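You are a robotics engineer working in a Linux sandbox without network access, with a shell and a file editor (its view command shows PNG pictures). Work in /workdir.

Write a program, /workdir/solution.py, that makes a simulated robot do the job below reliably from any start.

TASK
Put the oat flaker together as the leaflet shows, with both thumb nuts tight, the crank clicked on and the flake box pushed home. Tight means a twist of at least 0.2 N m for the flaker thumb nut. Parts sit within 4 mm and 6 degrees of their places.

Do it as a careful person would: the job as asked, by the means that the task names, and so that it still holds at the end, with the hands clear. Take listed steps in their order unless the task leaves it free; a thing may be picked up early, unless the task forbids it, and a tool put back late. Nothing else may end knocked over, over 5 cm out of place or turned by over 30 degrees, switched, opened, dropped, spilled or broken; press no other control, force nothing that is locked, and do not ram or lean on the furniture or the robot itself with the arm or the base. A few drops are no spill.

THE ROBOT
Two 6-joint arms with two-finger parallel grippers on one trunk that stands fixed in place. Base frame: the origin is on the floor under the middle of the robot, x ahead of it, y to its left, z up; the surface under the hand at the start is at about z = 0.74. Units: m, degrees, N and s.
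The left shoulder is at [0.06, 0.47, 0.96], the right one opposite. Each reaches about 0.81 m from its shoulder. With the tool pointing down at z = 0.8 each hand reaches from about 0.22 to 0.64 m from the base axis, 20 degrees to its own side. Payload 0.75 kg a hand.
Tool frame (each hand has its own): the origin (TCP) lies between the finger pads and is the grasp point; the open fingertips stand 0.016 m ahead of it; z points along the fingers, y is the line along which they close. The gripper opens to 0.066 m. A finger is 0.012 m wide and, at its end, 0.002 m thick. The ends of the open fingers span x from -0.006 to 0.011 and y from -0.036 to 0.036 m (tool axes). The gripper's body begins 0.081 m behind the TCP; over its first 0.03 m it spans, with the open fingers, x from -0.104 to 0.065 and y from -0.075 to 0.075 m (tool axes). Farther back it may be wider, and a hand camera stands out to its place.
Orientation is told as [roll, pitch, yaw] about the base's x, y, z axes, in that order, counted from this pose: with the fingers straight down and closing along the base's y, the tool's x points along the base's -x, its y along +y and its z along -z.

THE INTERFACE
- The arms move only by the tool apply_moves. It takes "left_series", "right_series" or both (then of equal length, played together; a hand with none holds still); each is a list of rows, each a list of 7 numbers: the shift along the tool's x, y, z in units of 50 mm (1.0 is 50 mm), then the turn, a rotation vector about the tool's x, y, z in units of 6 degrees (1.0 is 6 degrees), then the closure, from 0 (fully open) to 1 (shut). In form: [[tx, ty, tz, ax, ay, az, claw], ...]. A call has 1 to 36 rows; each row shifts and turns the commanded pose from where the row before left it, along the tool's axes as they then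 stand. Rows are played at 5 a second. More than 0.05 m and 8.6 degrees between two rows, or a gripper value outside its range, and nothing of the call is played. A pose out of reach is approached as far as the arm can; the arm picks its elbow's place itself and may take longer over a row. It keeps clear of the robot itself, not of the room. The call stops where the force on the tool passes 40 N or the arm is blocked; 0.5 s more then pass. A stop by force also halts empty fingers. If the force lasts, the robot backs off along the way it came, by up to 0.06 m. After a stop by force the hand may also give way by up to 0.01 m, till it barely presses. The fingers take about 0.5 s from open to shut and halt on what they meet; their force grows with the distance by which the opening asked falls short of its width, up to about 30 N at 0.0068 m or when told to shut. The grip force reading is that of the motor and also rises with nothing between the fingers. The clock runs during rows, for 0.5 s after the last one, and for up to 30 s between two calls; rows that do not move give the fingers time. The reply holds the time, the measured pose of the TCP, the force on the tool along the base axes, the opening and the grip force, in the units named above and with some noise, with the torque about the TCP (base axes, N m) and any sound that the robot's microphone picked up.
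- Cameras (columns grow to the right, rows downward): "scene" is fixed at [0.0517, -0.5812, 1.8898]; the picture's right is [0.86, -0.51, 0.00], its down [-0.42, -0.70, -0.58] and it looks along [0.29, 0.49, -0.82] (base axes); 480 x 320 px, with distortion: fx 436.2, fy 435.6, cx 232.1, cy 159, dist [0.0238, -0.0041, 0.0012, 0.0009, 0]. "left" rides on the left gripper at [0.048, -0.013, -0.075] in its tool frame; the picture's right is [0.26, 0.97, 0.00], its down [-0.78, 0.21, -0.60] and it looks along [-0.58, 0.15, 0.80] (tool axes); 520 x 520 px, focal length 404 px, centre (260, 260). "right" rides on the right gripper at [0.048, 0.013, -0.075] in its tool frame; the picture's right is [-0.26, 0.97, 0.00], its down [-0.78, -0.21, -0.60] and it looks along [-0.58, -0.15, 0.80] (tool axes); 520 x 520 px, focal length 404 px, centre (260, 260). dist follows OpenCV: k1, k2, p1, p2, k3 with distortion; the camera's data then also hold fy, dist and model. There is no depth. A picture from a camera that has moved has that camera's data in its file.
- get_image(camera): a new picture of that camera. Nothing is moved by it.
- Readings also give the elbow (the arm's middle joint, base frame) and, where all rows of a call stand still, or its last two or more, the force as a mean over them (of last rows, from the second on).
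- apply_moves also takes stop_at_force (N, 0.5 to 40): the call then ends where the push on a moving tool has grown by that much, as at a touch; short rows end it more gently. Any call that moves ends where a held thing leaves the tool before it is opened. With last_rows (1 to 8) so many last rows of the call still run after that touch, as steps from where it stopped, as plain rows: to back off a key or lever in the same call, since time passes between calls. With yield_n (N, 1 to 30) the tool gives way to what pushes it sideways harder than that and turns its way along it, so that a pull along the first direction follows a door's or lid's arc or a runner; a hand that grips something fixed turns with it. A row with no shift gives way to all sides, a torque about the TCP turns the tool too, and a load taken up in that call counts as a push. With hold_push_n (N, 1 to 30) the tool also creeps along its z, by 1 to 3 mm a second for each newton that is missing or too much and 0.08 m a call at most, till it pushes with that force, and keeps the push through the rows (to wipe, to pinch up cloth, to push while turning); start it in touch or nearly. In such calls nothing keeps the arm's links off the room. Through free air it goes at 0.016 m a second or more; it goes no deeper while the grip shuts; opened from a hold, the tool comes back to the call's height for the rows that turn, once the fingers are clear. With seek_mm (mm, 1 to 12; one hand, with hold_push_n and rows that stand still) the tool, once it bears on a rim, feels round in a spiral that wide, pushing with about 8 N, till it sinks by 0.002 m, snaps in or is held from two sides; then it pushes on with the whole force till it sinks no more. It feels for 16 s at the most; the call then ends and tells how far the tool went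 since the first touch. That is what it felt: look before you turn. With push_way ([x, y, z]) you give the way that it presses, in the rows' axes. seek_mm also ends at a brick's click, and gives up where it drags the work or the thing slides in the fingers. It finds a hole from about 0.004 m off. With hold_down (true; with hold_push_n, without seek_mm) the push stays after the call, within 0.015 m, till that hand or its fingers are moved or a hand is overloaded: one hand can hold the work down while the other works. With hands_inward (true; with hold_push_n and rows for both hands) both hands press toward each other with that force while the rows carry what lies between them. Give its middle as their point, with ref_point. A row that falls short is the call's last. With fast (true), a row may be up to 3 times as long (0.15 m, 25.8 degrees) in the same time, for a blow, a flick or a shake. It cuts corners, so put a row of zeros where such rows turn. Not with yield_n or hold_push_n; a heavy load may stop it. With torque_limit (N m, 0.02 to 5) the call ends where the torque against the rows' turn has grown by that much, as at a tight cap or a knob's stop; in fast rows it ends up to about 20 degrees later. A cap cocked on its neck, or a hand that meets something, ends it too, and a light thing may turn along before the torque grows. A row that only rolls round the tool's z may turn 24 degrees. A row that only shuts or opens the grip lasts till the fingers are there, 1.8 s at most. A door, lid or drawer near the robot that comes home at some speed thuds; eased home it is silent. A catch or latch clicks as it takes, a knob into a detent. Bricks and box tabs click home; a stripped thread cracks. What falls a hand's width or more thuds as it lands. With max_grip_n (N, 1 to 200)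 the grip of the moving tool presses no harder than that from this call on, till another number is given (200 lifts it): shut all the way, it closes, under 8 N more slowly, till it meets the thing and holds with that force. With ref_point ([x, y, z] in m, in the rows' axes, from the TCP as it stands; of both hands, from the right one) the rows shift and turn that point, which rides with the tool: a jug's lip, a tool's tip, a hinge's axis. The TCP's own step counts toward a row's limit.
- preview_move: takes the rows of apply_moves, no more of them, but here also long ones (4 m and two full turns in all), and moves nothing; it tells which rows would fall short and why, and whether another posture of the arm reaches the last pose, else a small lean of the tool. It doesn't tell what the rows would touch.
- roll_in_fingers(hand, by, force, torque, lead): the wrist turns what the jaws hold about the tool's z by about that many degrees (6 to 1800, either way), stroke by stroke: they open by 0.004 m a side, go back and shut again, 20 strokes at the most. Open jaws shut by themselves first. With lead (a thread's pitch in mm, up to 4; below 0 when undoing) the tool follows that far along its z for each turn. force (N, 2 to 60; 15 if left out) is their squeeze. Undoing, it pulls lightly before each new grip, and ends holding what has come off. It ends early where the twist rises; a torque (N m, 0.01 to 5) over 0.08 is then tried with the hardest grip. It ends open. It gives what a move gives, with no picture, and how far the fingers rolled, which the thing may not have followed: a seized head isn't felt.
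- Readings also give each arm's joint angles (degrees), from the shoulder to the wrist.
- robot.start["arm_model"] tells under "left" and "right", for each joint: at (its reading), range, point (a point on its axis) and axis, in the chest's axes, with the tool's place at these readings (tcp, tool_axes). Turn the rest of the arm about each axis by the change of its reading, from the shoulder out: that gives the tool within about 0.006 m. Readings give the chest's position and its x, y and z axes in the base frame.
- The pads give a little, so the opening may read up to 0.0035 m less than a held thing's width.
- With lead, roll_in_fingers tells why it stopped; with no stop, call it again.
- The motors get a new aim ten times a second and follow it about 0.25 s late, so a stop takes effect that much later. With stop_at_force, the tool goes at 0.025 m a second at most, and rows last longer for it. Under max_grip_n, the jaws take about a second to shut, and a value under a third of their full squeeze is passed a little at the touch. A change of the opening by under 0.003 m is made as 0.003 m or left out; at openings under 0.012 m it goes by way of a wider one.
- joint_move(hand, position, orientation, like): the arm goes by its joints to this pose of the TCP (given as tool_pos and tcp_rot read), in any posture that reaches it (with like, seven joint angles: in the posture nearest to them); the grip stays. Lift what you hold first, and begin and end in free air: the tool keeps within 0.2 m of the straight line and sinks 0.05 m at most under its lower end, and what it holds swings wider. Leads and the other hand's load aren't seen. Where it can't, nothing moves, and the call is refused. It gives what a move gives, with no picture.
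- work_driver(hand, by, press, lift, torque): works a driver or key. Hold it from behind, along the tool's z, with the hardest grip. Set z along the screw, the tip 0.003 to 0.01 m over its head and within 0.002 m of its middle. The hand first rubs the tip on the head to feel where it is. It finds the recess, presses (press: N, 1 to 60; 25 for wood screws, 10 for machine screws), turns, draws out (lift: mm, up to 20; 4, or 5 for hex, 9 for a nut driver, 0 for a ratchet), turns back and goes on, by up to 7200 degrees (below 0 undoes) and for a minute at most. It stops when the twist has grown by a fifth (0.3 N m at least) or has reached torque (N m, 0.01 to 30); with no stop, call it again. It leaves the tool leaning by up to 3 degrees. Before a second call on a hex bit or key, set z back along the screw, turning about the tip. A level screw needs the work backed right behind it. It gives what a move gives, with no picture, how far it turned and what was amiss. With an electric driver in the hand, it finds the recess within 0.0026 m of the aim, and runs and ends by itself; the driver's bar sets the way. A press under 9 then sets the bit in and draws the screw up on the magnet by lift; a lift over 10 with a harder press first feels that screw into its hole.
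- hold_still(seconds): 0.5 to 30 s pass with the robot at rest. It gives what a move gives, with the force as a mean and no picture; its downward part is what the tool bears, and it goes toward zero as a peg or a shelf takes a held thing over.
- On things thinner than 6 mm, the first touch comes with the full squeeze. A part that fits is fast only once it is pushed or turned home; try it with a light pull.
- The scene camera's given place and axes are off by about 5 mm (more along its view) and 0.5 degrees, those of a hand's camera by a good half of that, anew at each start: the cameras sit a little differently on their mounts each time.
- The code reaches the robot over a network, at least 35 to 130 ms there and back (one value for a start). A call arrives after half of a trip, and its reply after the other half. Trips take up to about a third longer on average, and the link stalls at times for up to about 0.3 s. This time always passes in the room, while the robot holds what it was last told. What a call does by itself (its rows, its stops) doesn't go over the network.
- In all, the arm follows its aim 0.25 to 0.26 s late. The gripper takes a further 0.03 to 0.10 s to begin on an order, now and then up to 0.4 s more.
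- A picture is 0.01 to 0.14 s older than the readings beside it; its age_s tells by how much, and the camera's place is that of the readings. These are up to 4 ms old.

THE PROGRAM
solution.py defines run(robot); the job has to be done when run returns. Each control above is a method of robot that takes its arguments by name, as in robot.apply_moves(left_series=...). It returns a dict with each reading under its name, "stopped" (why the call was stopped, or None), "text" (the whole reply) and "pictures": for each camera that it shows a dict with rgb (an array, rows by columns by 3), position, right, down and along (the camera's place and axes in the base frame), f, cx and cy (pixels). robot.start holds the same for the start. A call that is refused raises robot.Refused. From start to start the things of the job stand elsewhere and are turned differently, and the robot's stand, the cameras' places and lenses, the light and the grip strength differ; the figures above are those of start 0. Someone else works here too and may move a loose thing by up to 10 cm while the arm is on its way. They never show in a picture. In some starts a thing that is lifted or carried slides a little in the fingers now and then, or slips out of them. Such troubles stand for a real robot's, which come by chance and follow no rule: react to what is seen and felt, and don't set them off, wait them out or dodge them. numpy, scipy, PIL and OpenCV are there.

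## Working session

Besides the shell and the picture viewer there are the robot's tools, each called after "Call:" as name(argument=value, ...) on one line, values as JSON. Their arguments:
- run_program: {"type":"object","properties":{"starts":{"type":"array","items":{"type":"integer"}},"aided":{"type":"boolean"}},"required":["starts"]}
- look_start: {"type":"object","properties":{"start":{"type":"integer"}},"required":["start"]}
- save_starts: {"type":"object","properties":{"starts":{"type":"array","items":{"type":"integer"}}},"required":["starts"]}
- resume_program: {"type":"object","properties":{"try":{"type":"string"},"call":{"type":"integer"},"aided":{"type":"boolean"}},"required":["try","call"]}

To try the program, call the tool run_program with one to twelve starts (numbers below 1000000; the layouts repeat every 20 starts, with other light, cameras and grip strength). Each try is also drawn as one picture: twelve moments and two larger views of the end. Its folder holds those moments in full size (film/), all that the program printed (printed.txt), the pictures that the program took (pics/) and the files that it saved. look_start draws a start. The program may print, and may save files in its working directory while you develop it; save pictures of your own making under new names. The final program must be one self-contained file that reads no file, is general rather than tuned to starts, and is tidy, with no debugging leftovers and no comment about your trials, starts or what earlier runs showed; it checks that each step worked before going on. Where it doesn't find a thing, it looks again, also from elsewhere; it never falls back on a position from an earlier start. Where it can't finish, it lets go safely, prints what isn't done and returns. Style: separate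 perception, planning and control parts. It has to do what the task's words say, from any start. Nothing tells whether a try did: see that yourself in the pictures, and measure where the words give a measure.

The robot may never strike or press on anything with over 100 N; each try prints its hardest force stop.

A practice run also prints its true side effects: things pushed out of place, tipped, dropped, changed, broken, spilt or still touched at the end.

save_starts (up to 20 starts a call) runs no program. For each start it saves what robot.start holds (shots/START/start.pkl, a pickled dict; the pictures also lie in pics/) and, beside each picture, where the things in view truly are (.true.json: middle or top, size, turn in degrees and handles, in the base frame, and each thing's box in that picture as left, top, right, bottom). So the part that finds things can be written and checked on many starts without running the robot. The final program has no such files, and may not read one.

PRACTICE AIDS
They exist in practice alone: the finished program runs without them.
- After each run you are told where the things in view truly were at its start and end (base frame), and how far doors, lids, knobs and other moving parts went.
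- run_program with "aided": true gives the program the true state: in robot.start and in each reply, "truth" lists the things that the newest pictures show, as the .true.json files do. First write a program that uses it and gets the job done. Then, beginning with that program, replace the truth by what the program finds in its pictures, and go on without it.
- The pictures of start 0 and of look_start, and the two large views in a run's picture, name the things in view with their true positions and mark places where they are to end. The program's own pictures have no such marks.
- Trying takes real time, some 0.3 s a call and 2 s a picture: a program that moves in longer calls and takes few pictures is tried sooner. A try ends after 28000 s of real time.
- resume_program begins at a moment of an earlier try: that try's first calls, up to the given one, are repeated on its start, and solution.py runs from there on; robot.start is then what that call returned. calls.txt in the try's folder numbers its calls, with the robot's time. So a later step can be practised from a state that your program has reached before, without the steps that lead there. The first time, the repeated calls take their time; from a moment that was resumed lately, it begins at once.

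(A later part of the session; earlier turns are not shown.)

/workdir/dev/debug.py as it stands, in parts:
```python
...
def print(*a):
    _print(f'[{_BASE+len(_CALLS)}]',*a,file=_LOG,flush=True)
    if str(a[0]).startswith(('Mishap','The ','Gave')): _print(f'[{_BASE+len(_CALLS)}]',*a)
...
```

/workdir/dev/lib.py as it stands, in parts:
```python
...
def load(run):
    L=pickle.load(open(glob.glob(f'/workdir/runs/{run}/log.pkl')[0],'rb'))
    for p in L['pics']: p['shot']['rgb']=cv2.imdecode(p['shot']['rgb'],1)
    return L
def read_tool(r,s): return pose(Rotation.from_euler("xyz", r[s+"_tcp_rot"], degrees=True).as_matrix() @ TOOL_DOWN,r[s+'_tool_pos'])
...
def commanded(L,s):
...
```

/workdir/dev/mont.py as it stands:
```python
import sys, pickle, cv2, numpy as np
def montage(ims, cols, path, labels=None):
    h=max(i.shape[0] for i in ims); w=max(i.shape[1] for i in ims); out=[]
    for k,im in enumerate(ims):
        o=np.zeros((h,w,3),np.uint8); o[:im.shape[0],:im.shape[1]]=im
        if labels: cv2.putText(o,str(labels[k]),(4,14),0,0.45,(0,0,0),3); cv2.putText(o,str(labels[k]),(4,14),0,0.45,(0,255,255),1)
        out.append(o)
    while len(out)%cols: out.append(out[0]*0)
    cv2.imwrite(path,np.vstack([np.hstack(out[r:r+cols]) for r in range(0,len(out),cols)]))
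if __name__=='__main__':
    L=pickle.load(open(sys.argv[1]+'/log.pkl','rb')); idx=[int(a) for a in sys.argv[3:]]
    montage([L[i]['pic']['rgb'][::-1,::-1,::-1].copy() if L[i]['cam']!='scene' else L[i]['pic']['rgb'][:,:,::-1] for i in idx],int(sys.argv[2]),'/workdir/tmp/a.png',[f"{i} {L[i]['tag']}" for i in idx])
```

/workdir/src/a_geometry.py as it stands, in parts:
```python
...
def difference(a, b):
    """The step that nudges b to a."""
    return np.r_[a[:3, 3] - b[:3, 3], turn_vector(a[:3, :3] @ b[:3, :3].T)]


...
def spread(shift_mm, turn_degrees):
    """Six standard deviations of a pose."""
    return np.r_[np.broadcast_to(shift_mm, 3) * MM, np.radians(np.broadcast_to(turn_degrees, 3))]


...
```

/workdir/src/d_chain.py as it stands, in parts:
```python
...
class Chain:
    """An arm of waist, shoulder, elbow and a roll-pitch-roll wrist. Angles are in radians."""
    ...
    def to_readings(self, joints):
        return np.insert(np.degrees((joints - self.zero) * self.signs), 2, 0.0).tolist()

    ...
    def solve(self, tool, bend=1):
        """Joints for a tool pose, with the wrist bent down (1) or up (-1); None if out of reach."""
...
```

```bash
cd /workdir/dev; cat > t27.py <<'EOF'
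from lib import *
run,s,a,b=sys.argv[1],sys.argv[2],int(sys.argv[3]),int(sys.argv[4]); k=int(sys.argv[5]) if len(sys.argv)>5 else 0
L=load(run); ch=Chain(L['start']['arm_model'][s],L['start']['chest position'])
for i,C,r in commanded(L,s):
    n=len(L['calls'][i-1][1].get(s+'_series',[]))
    if a<=i<=b and (n>=k or n==0):
        j=ch.solve(C,np.sign(r[s+'_joint angles'][5]))
        print(i,n,*np.round(difference(read_tool(r,s),C)/spread(1,1),1),'| el',r[s+'_joint angles'][3],'lag',*(np.round(np.array(r[s+'_joint angles'])-ch.to_readings(j),1)[[0,1,3,4,5,6]] if j is not None else ''),'| F',*r[s+'_ft_force'])
EOF
python t27.py 041_start77 right 340 500 | tail -42;  python t27.py 041_start77 right 501 545 10
```

```text
357 7 -2.7 -2.2 -5.7 -0.7 0.5 0.0 | el 61.1 lag 0.0 0.1 0.7 0.2 0.1 -0.0 | F 0.3 0.1 0.7
358 7 -2.8 -2.6 -7.7 -0.7 0.7 -0.2 | el 61.7 lag 0.0 0.2 0.9 0.1 -0.1 0.2 | F -1.3 -0.4 2.4
361 1 -2.9 -2.5 -9.1 -0.6 0.6 0.0 | el 61.9 lag 0.0 0.2 1.1 0.1 -0.4 0.1 | F 0.3 1.2 1.6
362 9 -0.5 -2.6 -24.5 -2.0 1.2 -0.1 | el 66.6 lag -0.2 1.7 1.0 0.2 -0.4 0.1 | F 1.7 3.2 -0.3
363 1 -0.7 -2.6 -24.3 -2.0 1.1 -0.3 | el 66.7 lag -0.1 1.7 1.1 -0.0 -0.4 0.3 | F 2.5 5.3 0.0
364 18 -2.9 -0.3 -7.0 -0.2 0.5 0.2 | el 120.6 lag 0.1 0.1 1.1 -0.1 -0.7 -0.1 | F 2.8 0.7 -0.1
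450 10 -5.9 -4.1 -7.0 -0.3 0.2 0.2 | el 112.8 lag 0.1 -0.6 2.1 -0.2 -1.0 -0.1 | F -2.2 -1.7 -0.6
452 1 -6.6 -3.5 -6.9 -0.5 0.3 0.2 | el 112.7 lag 0.3 -0.6 2.0 -0.2 -0.8 0.1 | F -1.8 -0.4 -1.7
453 20 -6.6 -0.5 -6.9 -0.1 0.6 0.5 | el 84.6 lag 0.3 -0.5 2.2 0.2 -1.2 -0.0 | F -3.0 -1.7 -1.0
454 7 -4.9 0.2 -6.3 -0.1 0.2 0.1 | el 93.7 lag 0.3 0.1 1.2 0.1 -1.1 0.4 | F 1.3 0.9 1.5
456 7 -5.2 0.8 -4.3 -0.3 0.1 0.3 | el 97.1 lag 0.5 -0.0 1.1 -0.3 -0.8 0.5 | F -0.4 0.2 1.6
458 6 -5.9 -0.5 -4.2 -0.1 0.1 0.2 | el 98.2 lag 0.4 -0.1 1.4 -0.2 -1.0 0.5 | F -0.3 -0.2 1.3
459 2 -7.1 -0.8 -4.9 -0.5 0.4 0.2 | el 98.2 lag 0.4 -0.0 1.4 -0.2 -0.7 0.5 | F -1.9 -0.8 1.5
460 2 -7.3 -0.5 -5.0 -0.5 0.4 0.3 | el 98.2 lag 0.5 -0.0 1.4 -0.2 -0.7 0.5 | F -0.4 -1.2 0.7
461 6 -5.3 -0.0 -2.7 -0.1 0.1 -0.0 | el 98.7 lag 0.4 -0.2 1.2 -0.1 -0.7 0.5 | F -0.1 1.2 0.7
462 7 -4.6 -0.4 -3.3 -0.1 0.1 0.0 | el 99.3 lag 0.3 -0.2 1.0 -0.1 -0.8 0.4 | F 0.6 0.4 1.0
463 6 -4.4 -0.2 -3.5 0.0 0.0 0.5 | el 100.1 lag 0.3 -0.1 1.2 -0.2 -1.1 0.2 | F 0.2 -0.2 0.2
464 1 -5.7 -0.8 -4.9 -0.1 0.2 0.2 | el 100.2 lag 0.2 0.1 1.3 -0.2 -1.1 0.4 | F 0.2 -0.1 4.0
465 8 -9.8 -3.6 -15.6 -1.1 1.7 0.3 | el 99.9 lag 0.3 1.4 1.7 -0.2 -1.0 0.2 | F 0.6 0.2 -2.6
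469 8 -5.7 -0.7 -15.4 -1.3 1.7 0.3 | el 89.2 lag 0.4 1.0 1.9 -0.2 -0.9 0.4 | F 1.0 -0.5 -3.0
470 20 -5.4 -3.4 -11.2 -1.0 0.6 0.0 | el 48.1 lag 0.2 -0.8 3.1 -0.3 -1.2 0.5 | F -1.5 -3.5 0.2
471 4 -6.2 -0.7 -7.8 -0.6 0.3 0.4 | el 51.0 lag 0.5 -0.7 2.6 -0.2 -1.1 0.4 | F -0.1 -0.1 0.5
474 7 -4.0 -4.0 -26.0 -2.1 1.6 0.0 | el 57.8 lag 0.1 1.4 1.7 -0.0 -0.4 0.1 | F 2.5 4.4 -0.6
477 2 -4.3 -4.8 -26.3 -2.2 1.6 -0.1 | el 58.2 lag 0.1 1.2 2.1 -0.1 -0.5 0.3 | F 2.5 3.9 -1.0
478 2 -4.6 -4.8 -25.8 -2.0 1.5 -0.1 | el 58.9 lag 0.1 1.0 2.5 -0.2 -0.9 0.4 | F 3.6 5.0 -0.1
479 2 -4.4 -4.3 -23.9 -1.8 1.5 -0.2 | el 58.9 lag 0.1 1.0 2.2 -0.1 -0.7 0.4 | F 3.3 3.2 -0.7
480 2 -4.3 -4.3 -23.6 -1.8 1.5 -0.2 | el 58.9 lag 0.1 0.9 2.2 -0.1 -0.7 0.4 | F 2.6 3.2 0.6
481 7 -4.5 -1.0 -4.4 -0.3 0.2 0.0 | el 59.3 lag 0.4 -0.5 1.6 -0.3 -0.8 0.6 | F 0.7 0.8 1.8
482 7 -3.6 -1.0 -4.6 -0.2 0.0 0.1 | el 60.3 lag 0.3 -0.4 1.6 -0.4 -1.0 0.5 | F 3.0 2.9 5.9
485 1 -5.3 -3.2 -8.8 -0.8 0.5 0.0 | el 60.9 lag 0.3 -0.4 2.2 -0.3 -0.9 0.5 | F -0.7 0.5 0.2
486 10 -3.2 -1.6 -24.1 -1.8 1.3 0.1 | el 62.4 lag 0.1 1.3 1.9 -0.1 -1.0 0.3 | F 3.3 4.1 -0.3
487 1 -3.6 -2.1 -24.0 -1.9 1.3 0.1 | el 62.4 lag 0.2 1.3 1.9 -0.1 -0.8 0.3 | F 1.7 2.9 -1.1
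490 1 -4.2 -1.9 -22.2 -1.8 1.1 0.1 | el 62.4 lag 0.3 1.1 1.9 -0.3 -0.8 0.4 | F 1.1 1.6 0.1
491 17 -4.4 -2.3 -9.9 -0.9 0.8 -0.1 | el 38.6 lag 0.1 -0.9 3.4 -0.3 -1.3 -0.3 | F -4.9 -3.8 -0.2
492 4 -4.6 -3.9 -13.3 -1.1 0.9 -0.1 | el 43.4 lag 0.1 -0.5 3.2 -0.2 -1.2 -0.5 | F -0.1 -1.1 0.5
494 7 -5.2 -3.7 -9.9 -0.8 0.6 0.2 | el 44.5 lag 0.1 -0.7 3.0 -0.2 -1.2 -0.7 | F -0.4 -0.1 0.1
495 2 -6.6 -2.2 -10.3 -1.0 0.8 0.4 | el 44.3 lag 0.3 -0.5 2.8 -0.2 -0.9 -0.6 | F -4.5 -3.9 -0.8
496 2 -6.5 -2.6 -14.2 -1.2 0.7 0.3 | el 44.1 lag 0.3 -0.4 3.3 -0.4 -1.4 -0.6 | F 2.1 1.7 0.9
497 1 -5.4 -2.5 -14.2 -1.1 0.6 0.1 | el 44.1 lag 0.2 -0.4 3.3 -0.4 -1.6 -0.6 | F 3.0 2.7 1.8
498 24 -7.1 -1.8 -14.6 -0.7 0.9 0.1 | el 44.1 lag 0.4 -0.5 3.4 0.2 -1.5 1.2 | F -1.6 -2.4 -4.2
499 1 -6.1 -2.9 -13.7 -1.0 0.5 0.0 | el 44.1 lag 0.4 -0.4 3.4 -0.2 -1.3 1.2 | F -1.9 -4.9 -0.3
500 19 -7.0 -3.3 -10.7 -0.9 0.6 0.0 | el 44.8 lag 0.3 -1.1 4.1 -0.3 -1.7 -0.5 | F -4.8 -4.2 -0.1
505 25 -6.6 -1.9 -11.8 -0.6 0.6 0.6 | el 44.7 lag 0.4 -0.9 3.8 0.0 -1.8 0.8 | F -2.5 -4.4 0.3
507 19 -6.4 -3.5 -12.3 -1.1 0.4 0.2 | el 44.9 lag 0.3 -1.0 4.0 -0.4 -1.8 -0.7 | F -5.4 -4.4 0.0
511 25 -7.6 -2.3 -16.6 -0.7 1.1 0.7 | el 45.2 lag 0.4 -1.0 4.7 0.3 -2.4 1.0 | F -1.1 -4.0 -2.2
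513 19 -7.3 -2.9 -12.5 -1.0 0.5 0.1 | el 44.7 lag 0.4 -1.1 4.2 -0.2 -2.1 -0.7 | F -4.8 -4.3 -0.9
517 25 -6.5 -3.0 -15.0 -1.0 0.8 0.7 | el 44.6 lag 0.3 -1.0 4.5 0.1 -2.2 0.8 | F -2.3 -3.5 -2.9
519 19 -6.7 -2.5 -12.8 -1.0 0.4 0.2 | el 44.2 lag 0.4 -1.1 4.1 -0.3 -2.1 -0.8 | F -3.6 -3.0 -0.8
523 25 -5.4 -3.3 -11.4 -1.0 0.4 1.1 | el 44.6 lag 0.2 -1.3 4.7 -0.2 -2.4 0.4 | F -0.7 -3.3 -0.1
525 20 -6.3 -3.5 -13.1 -0.9 0.5 -0.2 | el 44.6 lag 0.3 -1.3 4.7 -0.4 -2.4 -0.7 | F -4.8 -4.3 -0.3
529 25 -4.8 -3.3 -15.3 -1.0 0.8 0.4 | el 43.5 lag 0.1 -0.6 3.9 0.0 -1.9 0.8 | F -1.2 -4.6 -2.7
531 19 -7.3 -2.9 -14.1 -0.8 0.6 -0.0 | el 44.6 lag 0.2 -1.3 5.0 0.1 -2.6 -1.0 | F -4.4 -3.4 -0.9
535 25 -5.3 -3.3 -16.0 -1.3 0.9 1.4 | el 44.1 lag 0.1 -1.1 4.8 0.1 -2.5 0.1 | F -0.2 -2.1 -1.8
537 20 -6.8 -3.2 -13.3 -1.0 0.3 -0.2 | el 44.2 lag 0.3 -1.4 4.9 -0.4 -2.6 -0.7 | F -4.1 -3.9 0.2
541 26 -3.4 -3.4 -9.7 -1.0 0.4 0.4 | el 42.4 lag 0.1 -0.6 3.1 -0.3 -1.3 0.5 | F -2.4 -5.6 3.6
543 19 -8.3 -3.9 -13.2 -1.0 0.8 -0.1 | el 44.5 lag 0.4 -1.5 5.2 -0.1 -2.4 -0.8 | F -4.5 -4.3 -0.5
```

```bash
cd /workdir && wc -l src/*.py && cat src/g_control.py
```

```text
    19 src/0_header.py
    91 src/a_geometry.py
   125 src/b_shapes.py
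   187 src/c_parts.py
   104 src/d_chain.py
   382 src/e_perception.py
   299 src/f_planning.py
   235 src/g_control.py
   366 src/h_bench.py
   410 src/i_job.py
  2218 total
# ======================================================================================
# Control
# ======================================================================================

ROW_SHIFT, ROW_TURN, ROWS_PER_CALL = 0.05, 6.0, 36
MOST_LEAD = np.radians(6)  # How far a joint's aim may lie beyond what the hand touches, which bounds the force.
STIFFNESS = np.array([60, 200, 200, 70, 70, 10])  # N m for each radian.
LEARNING = np.array([0.15, 0.35, 0.15, 0.15, 0.15, 0.15])


class Arm:
    """Moves one arm to true tool poses, allowing for its joint offsets and friction."""

    def __init__(self, robot, side):
        self.robot, self.side, self.heard_snap = robot, side, False
        self.read = self.chain = Chain(robot.start["arm_model"][side], robot.start["chest position"])
        self.note(robot.start)
        self.eye = Eye(robot.start["pictures"][side], self.read.tool(self.read.modelled))
        self.lags = np.radians([(-0.1, 0.2, 0.1, -0.1, -0.1, -0.1), (0.1, 1.9, 0.8, 0.2, 0.3, 0.2)])
        self.aim, self.aim_known, self.claw = self.joints - self.lags.mean(0), False, 0.0

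    def note(self, reply):
        """Takes in the readings of a reply."""
        rotation = Rotation.from_euler("xyz", reply[self.side + "_tcp_rot"], degrees=True).as_matrix() @ TOOL_DOWN
        self.joints = self.read.polished(self.read.from_readings(reply[self.side + "_joint angles"]),
                                         pose(rotation, reply[self.side + "_tool_pos"]))
        self.gap = reply[self.side + "_finger_gap"]
        self.force, self.moment = np.array(reply[self.side + "_ft_force"]), np.array(reply[self.side + "_moment"])
        self.reply = reply
        self.heard_snap |= any("heard" in line and "snap" in line for line in reply.get("text", "").splitlines())

    @property
    def tool(self):
        return self.chain.tool(self.joints)

    @property
    def bend(self):
        return 1 if self.joints[4] >= 0 else -1

    def joints_for(self, tool, bend=None):
        joints = self.chain.solve(tool, bend or self.bend)
        if joints is None:
            raise Trouble(f"a pose is out of the {self.side} arm's reach")
        return joints

    def bend_for(self, tool):
        """Whether the wrist takes a pose better bent down (1) or up (-1)."""
        joints = self.chain.solve(tool)
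        return -1 if joints is not None and abs(joints[3]) > np.radians(120) else 1

    def margin(self, tool, *neighbours):
        bend = self.bend_for(tool)
        return min(self.chain.margin(self.chain.solve(each, bend)) for each in (tool, *neighbours))

    def look(self):
        shot = self.robot.get_image(camera=self.side)["pictures"][self.side]
        self.joints = self.read.polished(self.joints, self.eye.read_tool(shot))
        return self.eye.picture(shot, self.tool, self.gap)

    def fits_a_row(self, start, end):
        """Whether a step of the aim is short enough. A loaded arm that is stretched far out can only rise slowly."""
        step, angles = difference(self.read.tool(end), self.read.tool(start)), np.degrees(end - start)
        rise = max(0.25, 60 * (MOST_LEVERAGE - self.chain.leverage(start))) if self.claw == 1 else np.inf
        return (np.linalg.norm(step[:3]) < 0.047 and np.linalg.norm(step[3:]) < np.radians(8.3)
                and np.abs(angles).max() < 15 and -angles[1] < rise)

    def play(self, aims, **options):
        """Sends the motors through joint aims, a row or more each. Tells whether all rows were played."""
        rows, passed, ahead = [], self.aim, list(aims)
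        while ahead:
            if self.fits_a_row(passed, ahead[0]):
                row = inverse(self.read.tool(passed)) @ self.read.tool(ahead[0])
                rows.append(np.r_[row[:3, 3] / ROW_SHIFT, np.degrees(turn_vector(row)) / ROW_TURN, self.claw].tolist())
                passed = ahead.pop(0)
            else:
                ahead.insert(0, (passed + ahead[0]) / 2)
        for first in range(0, len(rows), ROWS_PER_CALL):
            self.note(self.robot.apply_moves(**{self.side + "_series": rows[first:first + ROWS_PER_CALL]}, **options))
            if self.reply["stopped"] or "out of reach" in self.reply["text"]:
                self.forget_aim()
                if "left the tool" in self.reply["text"]:
                    raise Trouble(f"a part slipped out of the {self.side} hand")
                return False
        self.aim = passed
        return True

    def forget_aim(self):
        self.aim, self.aim_known = self.joints.copy(), False

    def jump(self, aim):
        """Goes to a joint aim by the robot's own planner, which also makes the aim known again."""
        tool = self.read.tool(aim)
        angles = Rotation.from_matrix(tool[:3, :3] @ TOOL_DOWN).as_euler("xyz", degrees=True)
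        self.note(self.robot.joint_move(hand=self.side, position=tool[:3, 3].tolist(), orientation=angles.tolist(),
                                        like=self.read.to_readings(aim)))
        self.aim, self.aim_known = aim, True
        if self.reply["stopped"]:
            self.forget_aim()

    def follow(self, path, free=True, **options):
        """Runs through joint positions, aiming past each by what the joints trail. In free air that is learnt."""
        reached, ways, aims = self.joints, np.zeros(6), []
        slack = np.radians(0.15)
        lag = np.clip(self.joints - self.aim, self.lags[0] - slack, self.lags[1] + slack)
        for joints in path:
            moves = np.abs(joints - reached) > np.radians(0.04)
            ways = np.where(moves, np.sign(joints - reached), ways)
            reached = np.where(moves, joints, reached)
            aims.append(reached - np.select([ways > 0, ways < 0], self.lags, lag))
        if not self.play(aims + aims[-1:], **options):
            if free and np.linalg.norm(self.tool[:3, 3] - self.chain.tool(reached)[:3, 3]) > 0.02:
                raise Trouble(f"the {self.side} arm was held up on its way")
            return False
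        if free and np.linalg.norm(self.force) < 12:
            surprise = np.clip(self.joints - reached, -np.radians(1), np.radians(1))
            self.lags += LEARNING * surprise * [ways > 0, ways < 0]
            self.lags = np.where(self.lags[0] > self.lags[1], self.lags.mean(0), self.lags)
        return True

    def line_to(self, end, pace, **options):
        """Moves the tool along a straight line to given joints, easing in at the end."""
        step = difference(self.chain.tool(end), self.tool)
        count = 1 + int(max(np.linalg.norm(step[:3]) / pace, np.linalg.norm(step[3:]) / np.radians(6)))
        shares = np.r_[np.arange(1, count), count - 0.4, count - 0.1, count] / count
        return self.follow(straight_path(self.chain, self.joints, end, shares), **options)

    def glide(self, goal, pace, bends=(1, -1), **options):
        """Moves the tool straight to a pose, so many metres a row."""
        ends = [self.joints_for(self.chain.drawn_in(goal, 8), bend) for bend in bends]
        end = min(ends, key=lambda joints: abs(joints[3] - self.joints[3]))
        return self.line_to(self.chain.beside(end, self.joints), pace, **options)

    def settle(self, goal, tolerance=1.0 * MM, point=(0, 0, 0), way=None, tries=6):
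        """Corrects the pose until a point of the tool is within tolerance; along the given way less is asked."""
        for _ in range(tries):
            miss = carry(goal, point) - carry(self.tool, point)
            if way is not None:
                miss -= np.clip(miss @ way, -2 * MM, 3 * MM) * way
            if np.linalg.norm(miss) < tolerance and np.linalg.norm(difference(goal, self.tool)[3:]) < np.radians(0.8):
                return True
            motion = self.chain.jacobian(self.joints, carry(self.tool, point)) / spread(1, 0.8)[:, None]
            wish = np.r_[miss, difference(goal, self.tool)[3:]] / spread(1, 0.8)
            self.follow([self.joints + fewest_joints(motion, wish)])
        return False

    def approach(self, goal):
        """Covers the last few centimetres along the fingers in stages, centring anew at each."""
        for distance in (0.027, 0.018, 0.009, 0.0):
            stage = withdrawn(goal, distance)
            self.glide(stage, 0.003)
            self.settle(stage, 1.5 * MM, PINCH, goal[:3, 2] if distance else None, tries=2 if distance else 3)
            if np.linalg.norm(stage[:3, 3] - self.tool[:3, 3]) > 6.5 * MM:
                raise Trouble(f"something is in the {self.side} hand's way")

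    def travel(self, goal, height, work=None):
        """Goes up to a height of the tool, across and down to the goal, in the posture for the work pose beyond it."""
        end = self.joints_for(self.chain.drawn_in(goal, 8), self.bend_for(goal if work is None else work))
        up, above = (self.chain.drawn_in(raised(tool, height)) for tool in (self.tool, goal))
        if not self.aim_known:
            self.jump(self.joints - self.lags.mean(0))
        if self.tool[2, 3] < height - 0.01:
            self.glide(up, 0.03, [self.bend_for(up)])
        top = self.chain.beside(self.joints_for(above, self.bend_for(above)), end)
        self.follow(level_path(self, self.joints, top, height))
        if np.linalg.norm(goal[:3, 3] - self.tool[:3, 3]) > 0.008:
            self.line_to(end, 0.03)

    def open(self, gap=FULL_GAP):
        self.claw = float(np.clip(1 - gap / FULL_GAP, 0, 1))
        self.play([self.aim])

    def shut(self):
        self.open(0.0)

    def let_go(self, room=9 * MM):
        """Opens the fingers a little, backs away and opens them fully."""
        self.open(self.gap + room)
        self.glide(withdrawn(self.tool, 0.06), 0.01)
        self.open()

    def relax(self):
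        """Takes the strain off whatever the hand is pressing on."""
        self.play([self.joints - self.lags.mean(0)] * 2)

    def seek(self, way):
        """Feels round for the hole on whose rim a held part bears from above."""
        self.play([self.aim] * 5, hold_push_n=4, seek_mm=4, push_way=(way @ self.read.tool(self.aim)[:3, :3]).tolist())
        self.jump(self.joints - self.lags.mean(0))

    def give(self, force, point):
        """How far the soft joints have to be aimed past their places to put a force on a point."""
        return force @ self.chain.jacobian(self.joints, point)[:3] / STIFFNESS

    def wriggle(self, centre, way):
        """Circles round a pose, leaning lightly along a level way, so that a part slips off a rim into its hole."""
        side, lead = unit(np.cross(way, EZ)), self.give(1.5 * way, centre[:3, 3])
        shifts = [3.5 * MM * np.sin(angle / 6) * (np.cos(angle) * side + np.sin(angle) * EZ)
                  for angle in np.linspace(0, 6 * np.pi, 34)]
        self.follow([self.joints_for(shifted(centre, shift)) + lead for shift in shifts], free=False)

    def bear(self, joints, force, point):
        """Leans the hand, from given joints, with about this force on what it touches at a point."""
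        lead = np.clip(self.give(force, point), -MOST_LEAD, MOST_LEAD)
        self.play([joints + lead - np.where(lead > 0, self.lags[0], self.lags[1])] * 2)

    def shove(self, goal, way, most):
        """Pushes something along a level line toward the goal, leaning in as hard as it resists, up to a force."""
        force = 0.0
        for _ in range(50):
            left = (goal[:3, 3] - self.tool[:3, 3]) @ way
            if left < 0 or force > most:
                break
            joints, give = self.joints_for(shifted(goal, (4 * MM - left) * way)), self.give(way, self.tool[:3, 3])
            self.follow([joints + force * give], free=False)
            force = max(0.0, force + 0.8 * give @ (joints - self.joints) / (give @ give))
            print('  shove', difference(self.tool, shifted(goal, -left * way)) / spread(1, 1), round(left * 1000, 1), round(force, 1), self.force)  #DBG

    def force_to(self, goal, gain=0.8):
        """Adds what the joints still lack to their aims, so that they bear harder toward the goal."""
        aim = self.aim + gain * (self.joints_for(self.chain.drawn_in(goal, 8)) - self.joints)
        return self.play([np.clip(aim, self.joints - MOST_LEAD, self.joints + MOST_LEAD)])

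    def drag(self, shift):
        """Slides what the hand grips over the table, bearing part of its weight. Gives the shift that was made."""
        start, way, length = self.tool, unit(shift), np.linalg.norm(shift)
        for stroke in range(50):
            gone = (self.tool[:3, 3] - start[:3, 3]) @ way
            if gone > length - 3 * MM or self.gap < 5 * MM:
                break
            lift = 5 * MM if self.force[2] > -10 else 0.0
            lead = 0.015 if stroke > 5 or not lift else 0.0
            self.force_to(shifted(start, way * min(length, gone + lead) + lift * EZ))
        print('  dragged', stroke, (self.tool[:3, 3] - start[:3, 3]) * 1000, self.force, self.gap)  #DBG
        self.relax()
        return self.tool[:3, 3] - start[:3, 3]
```

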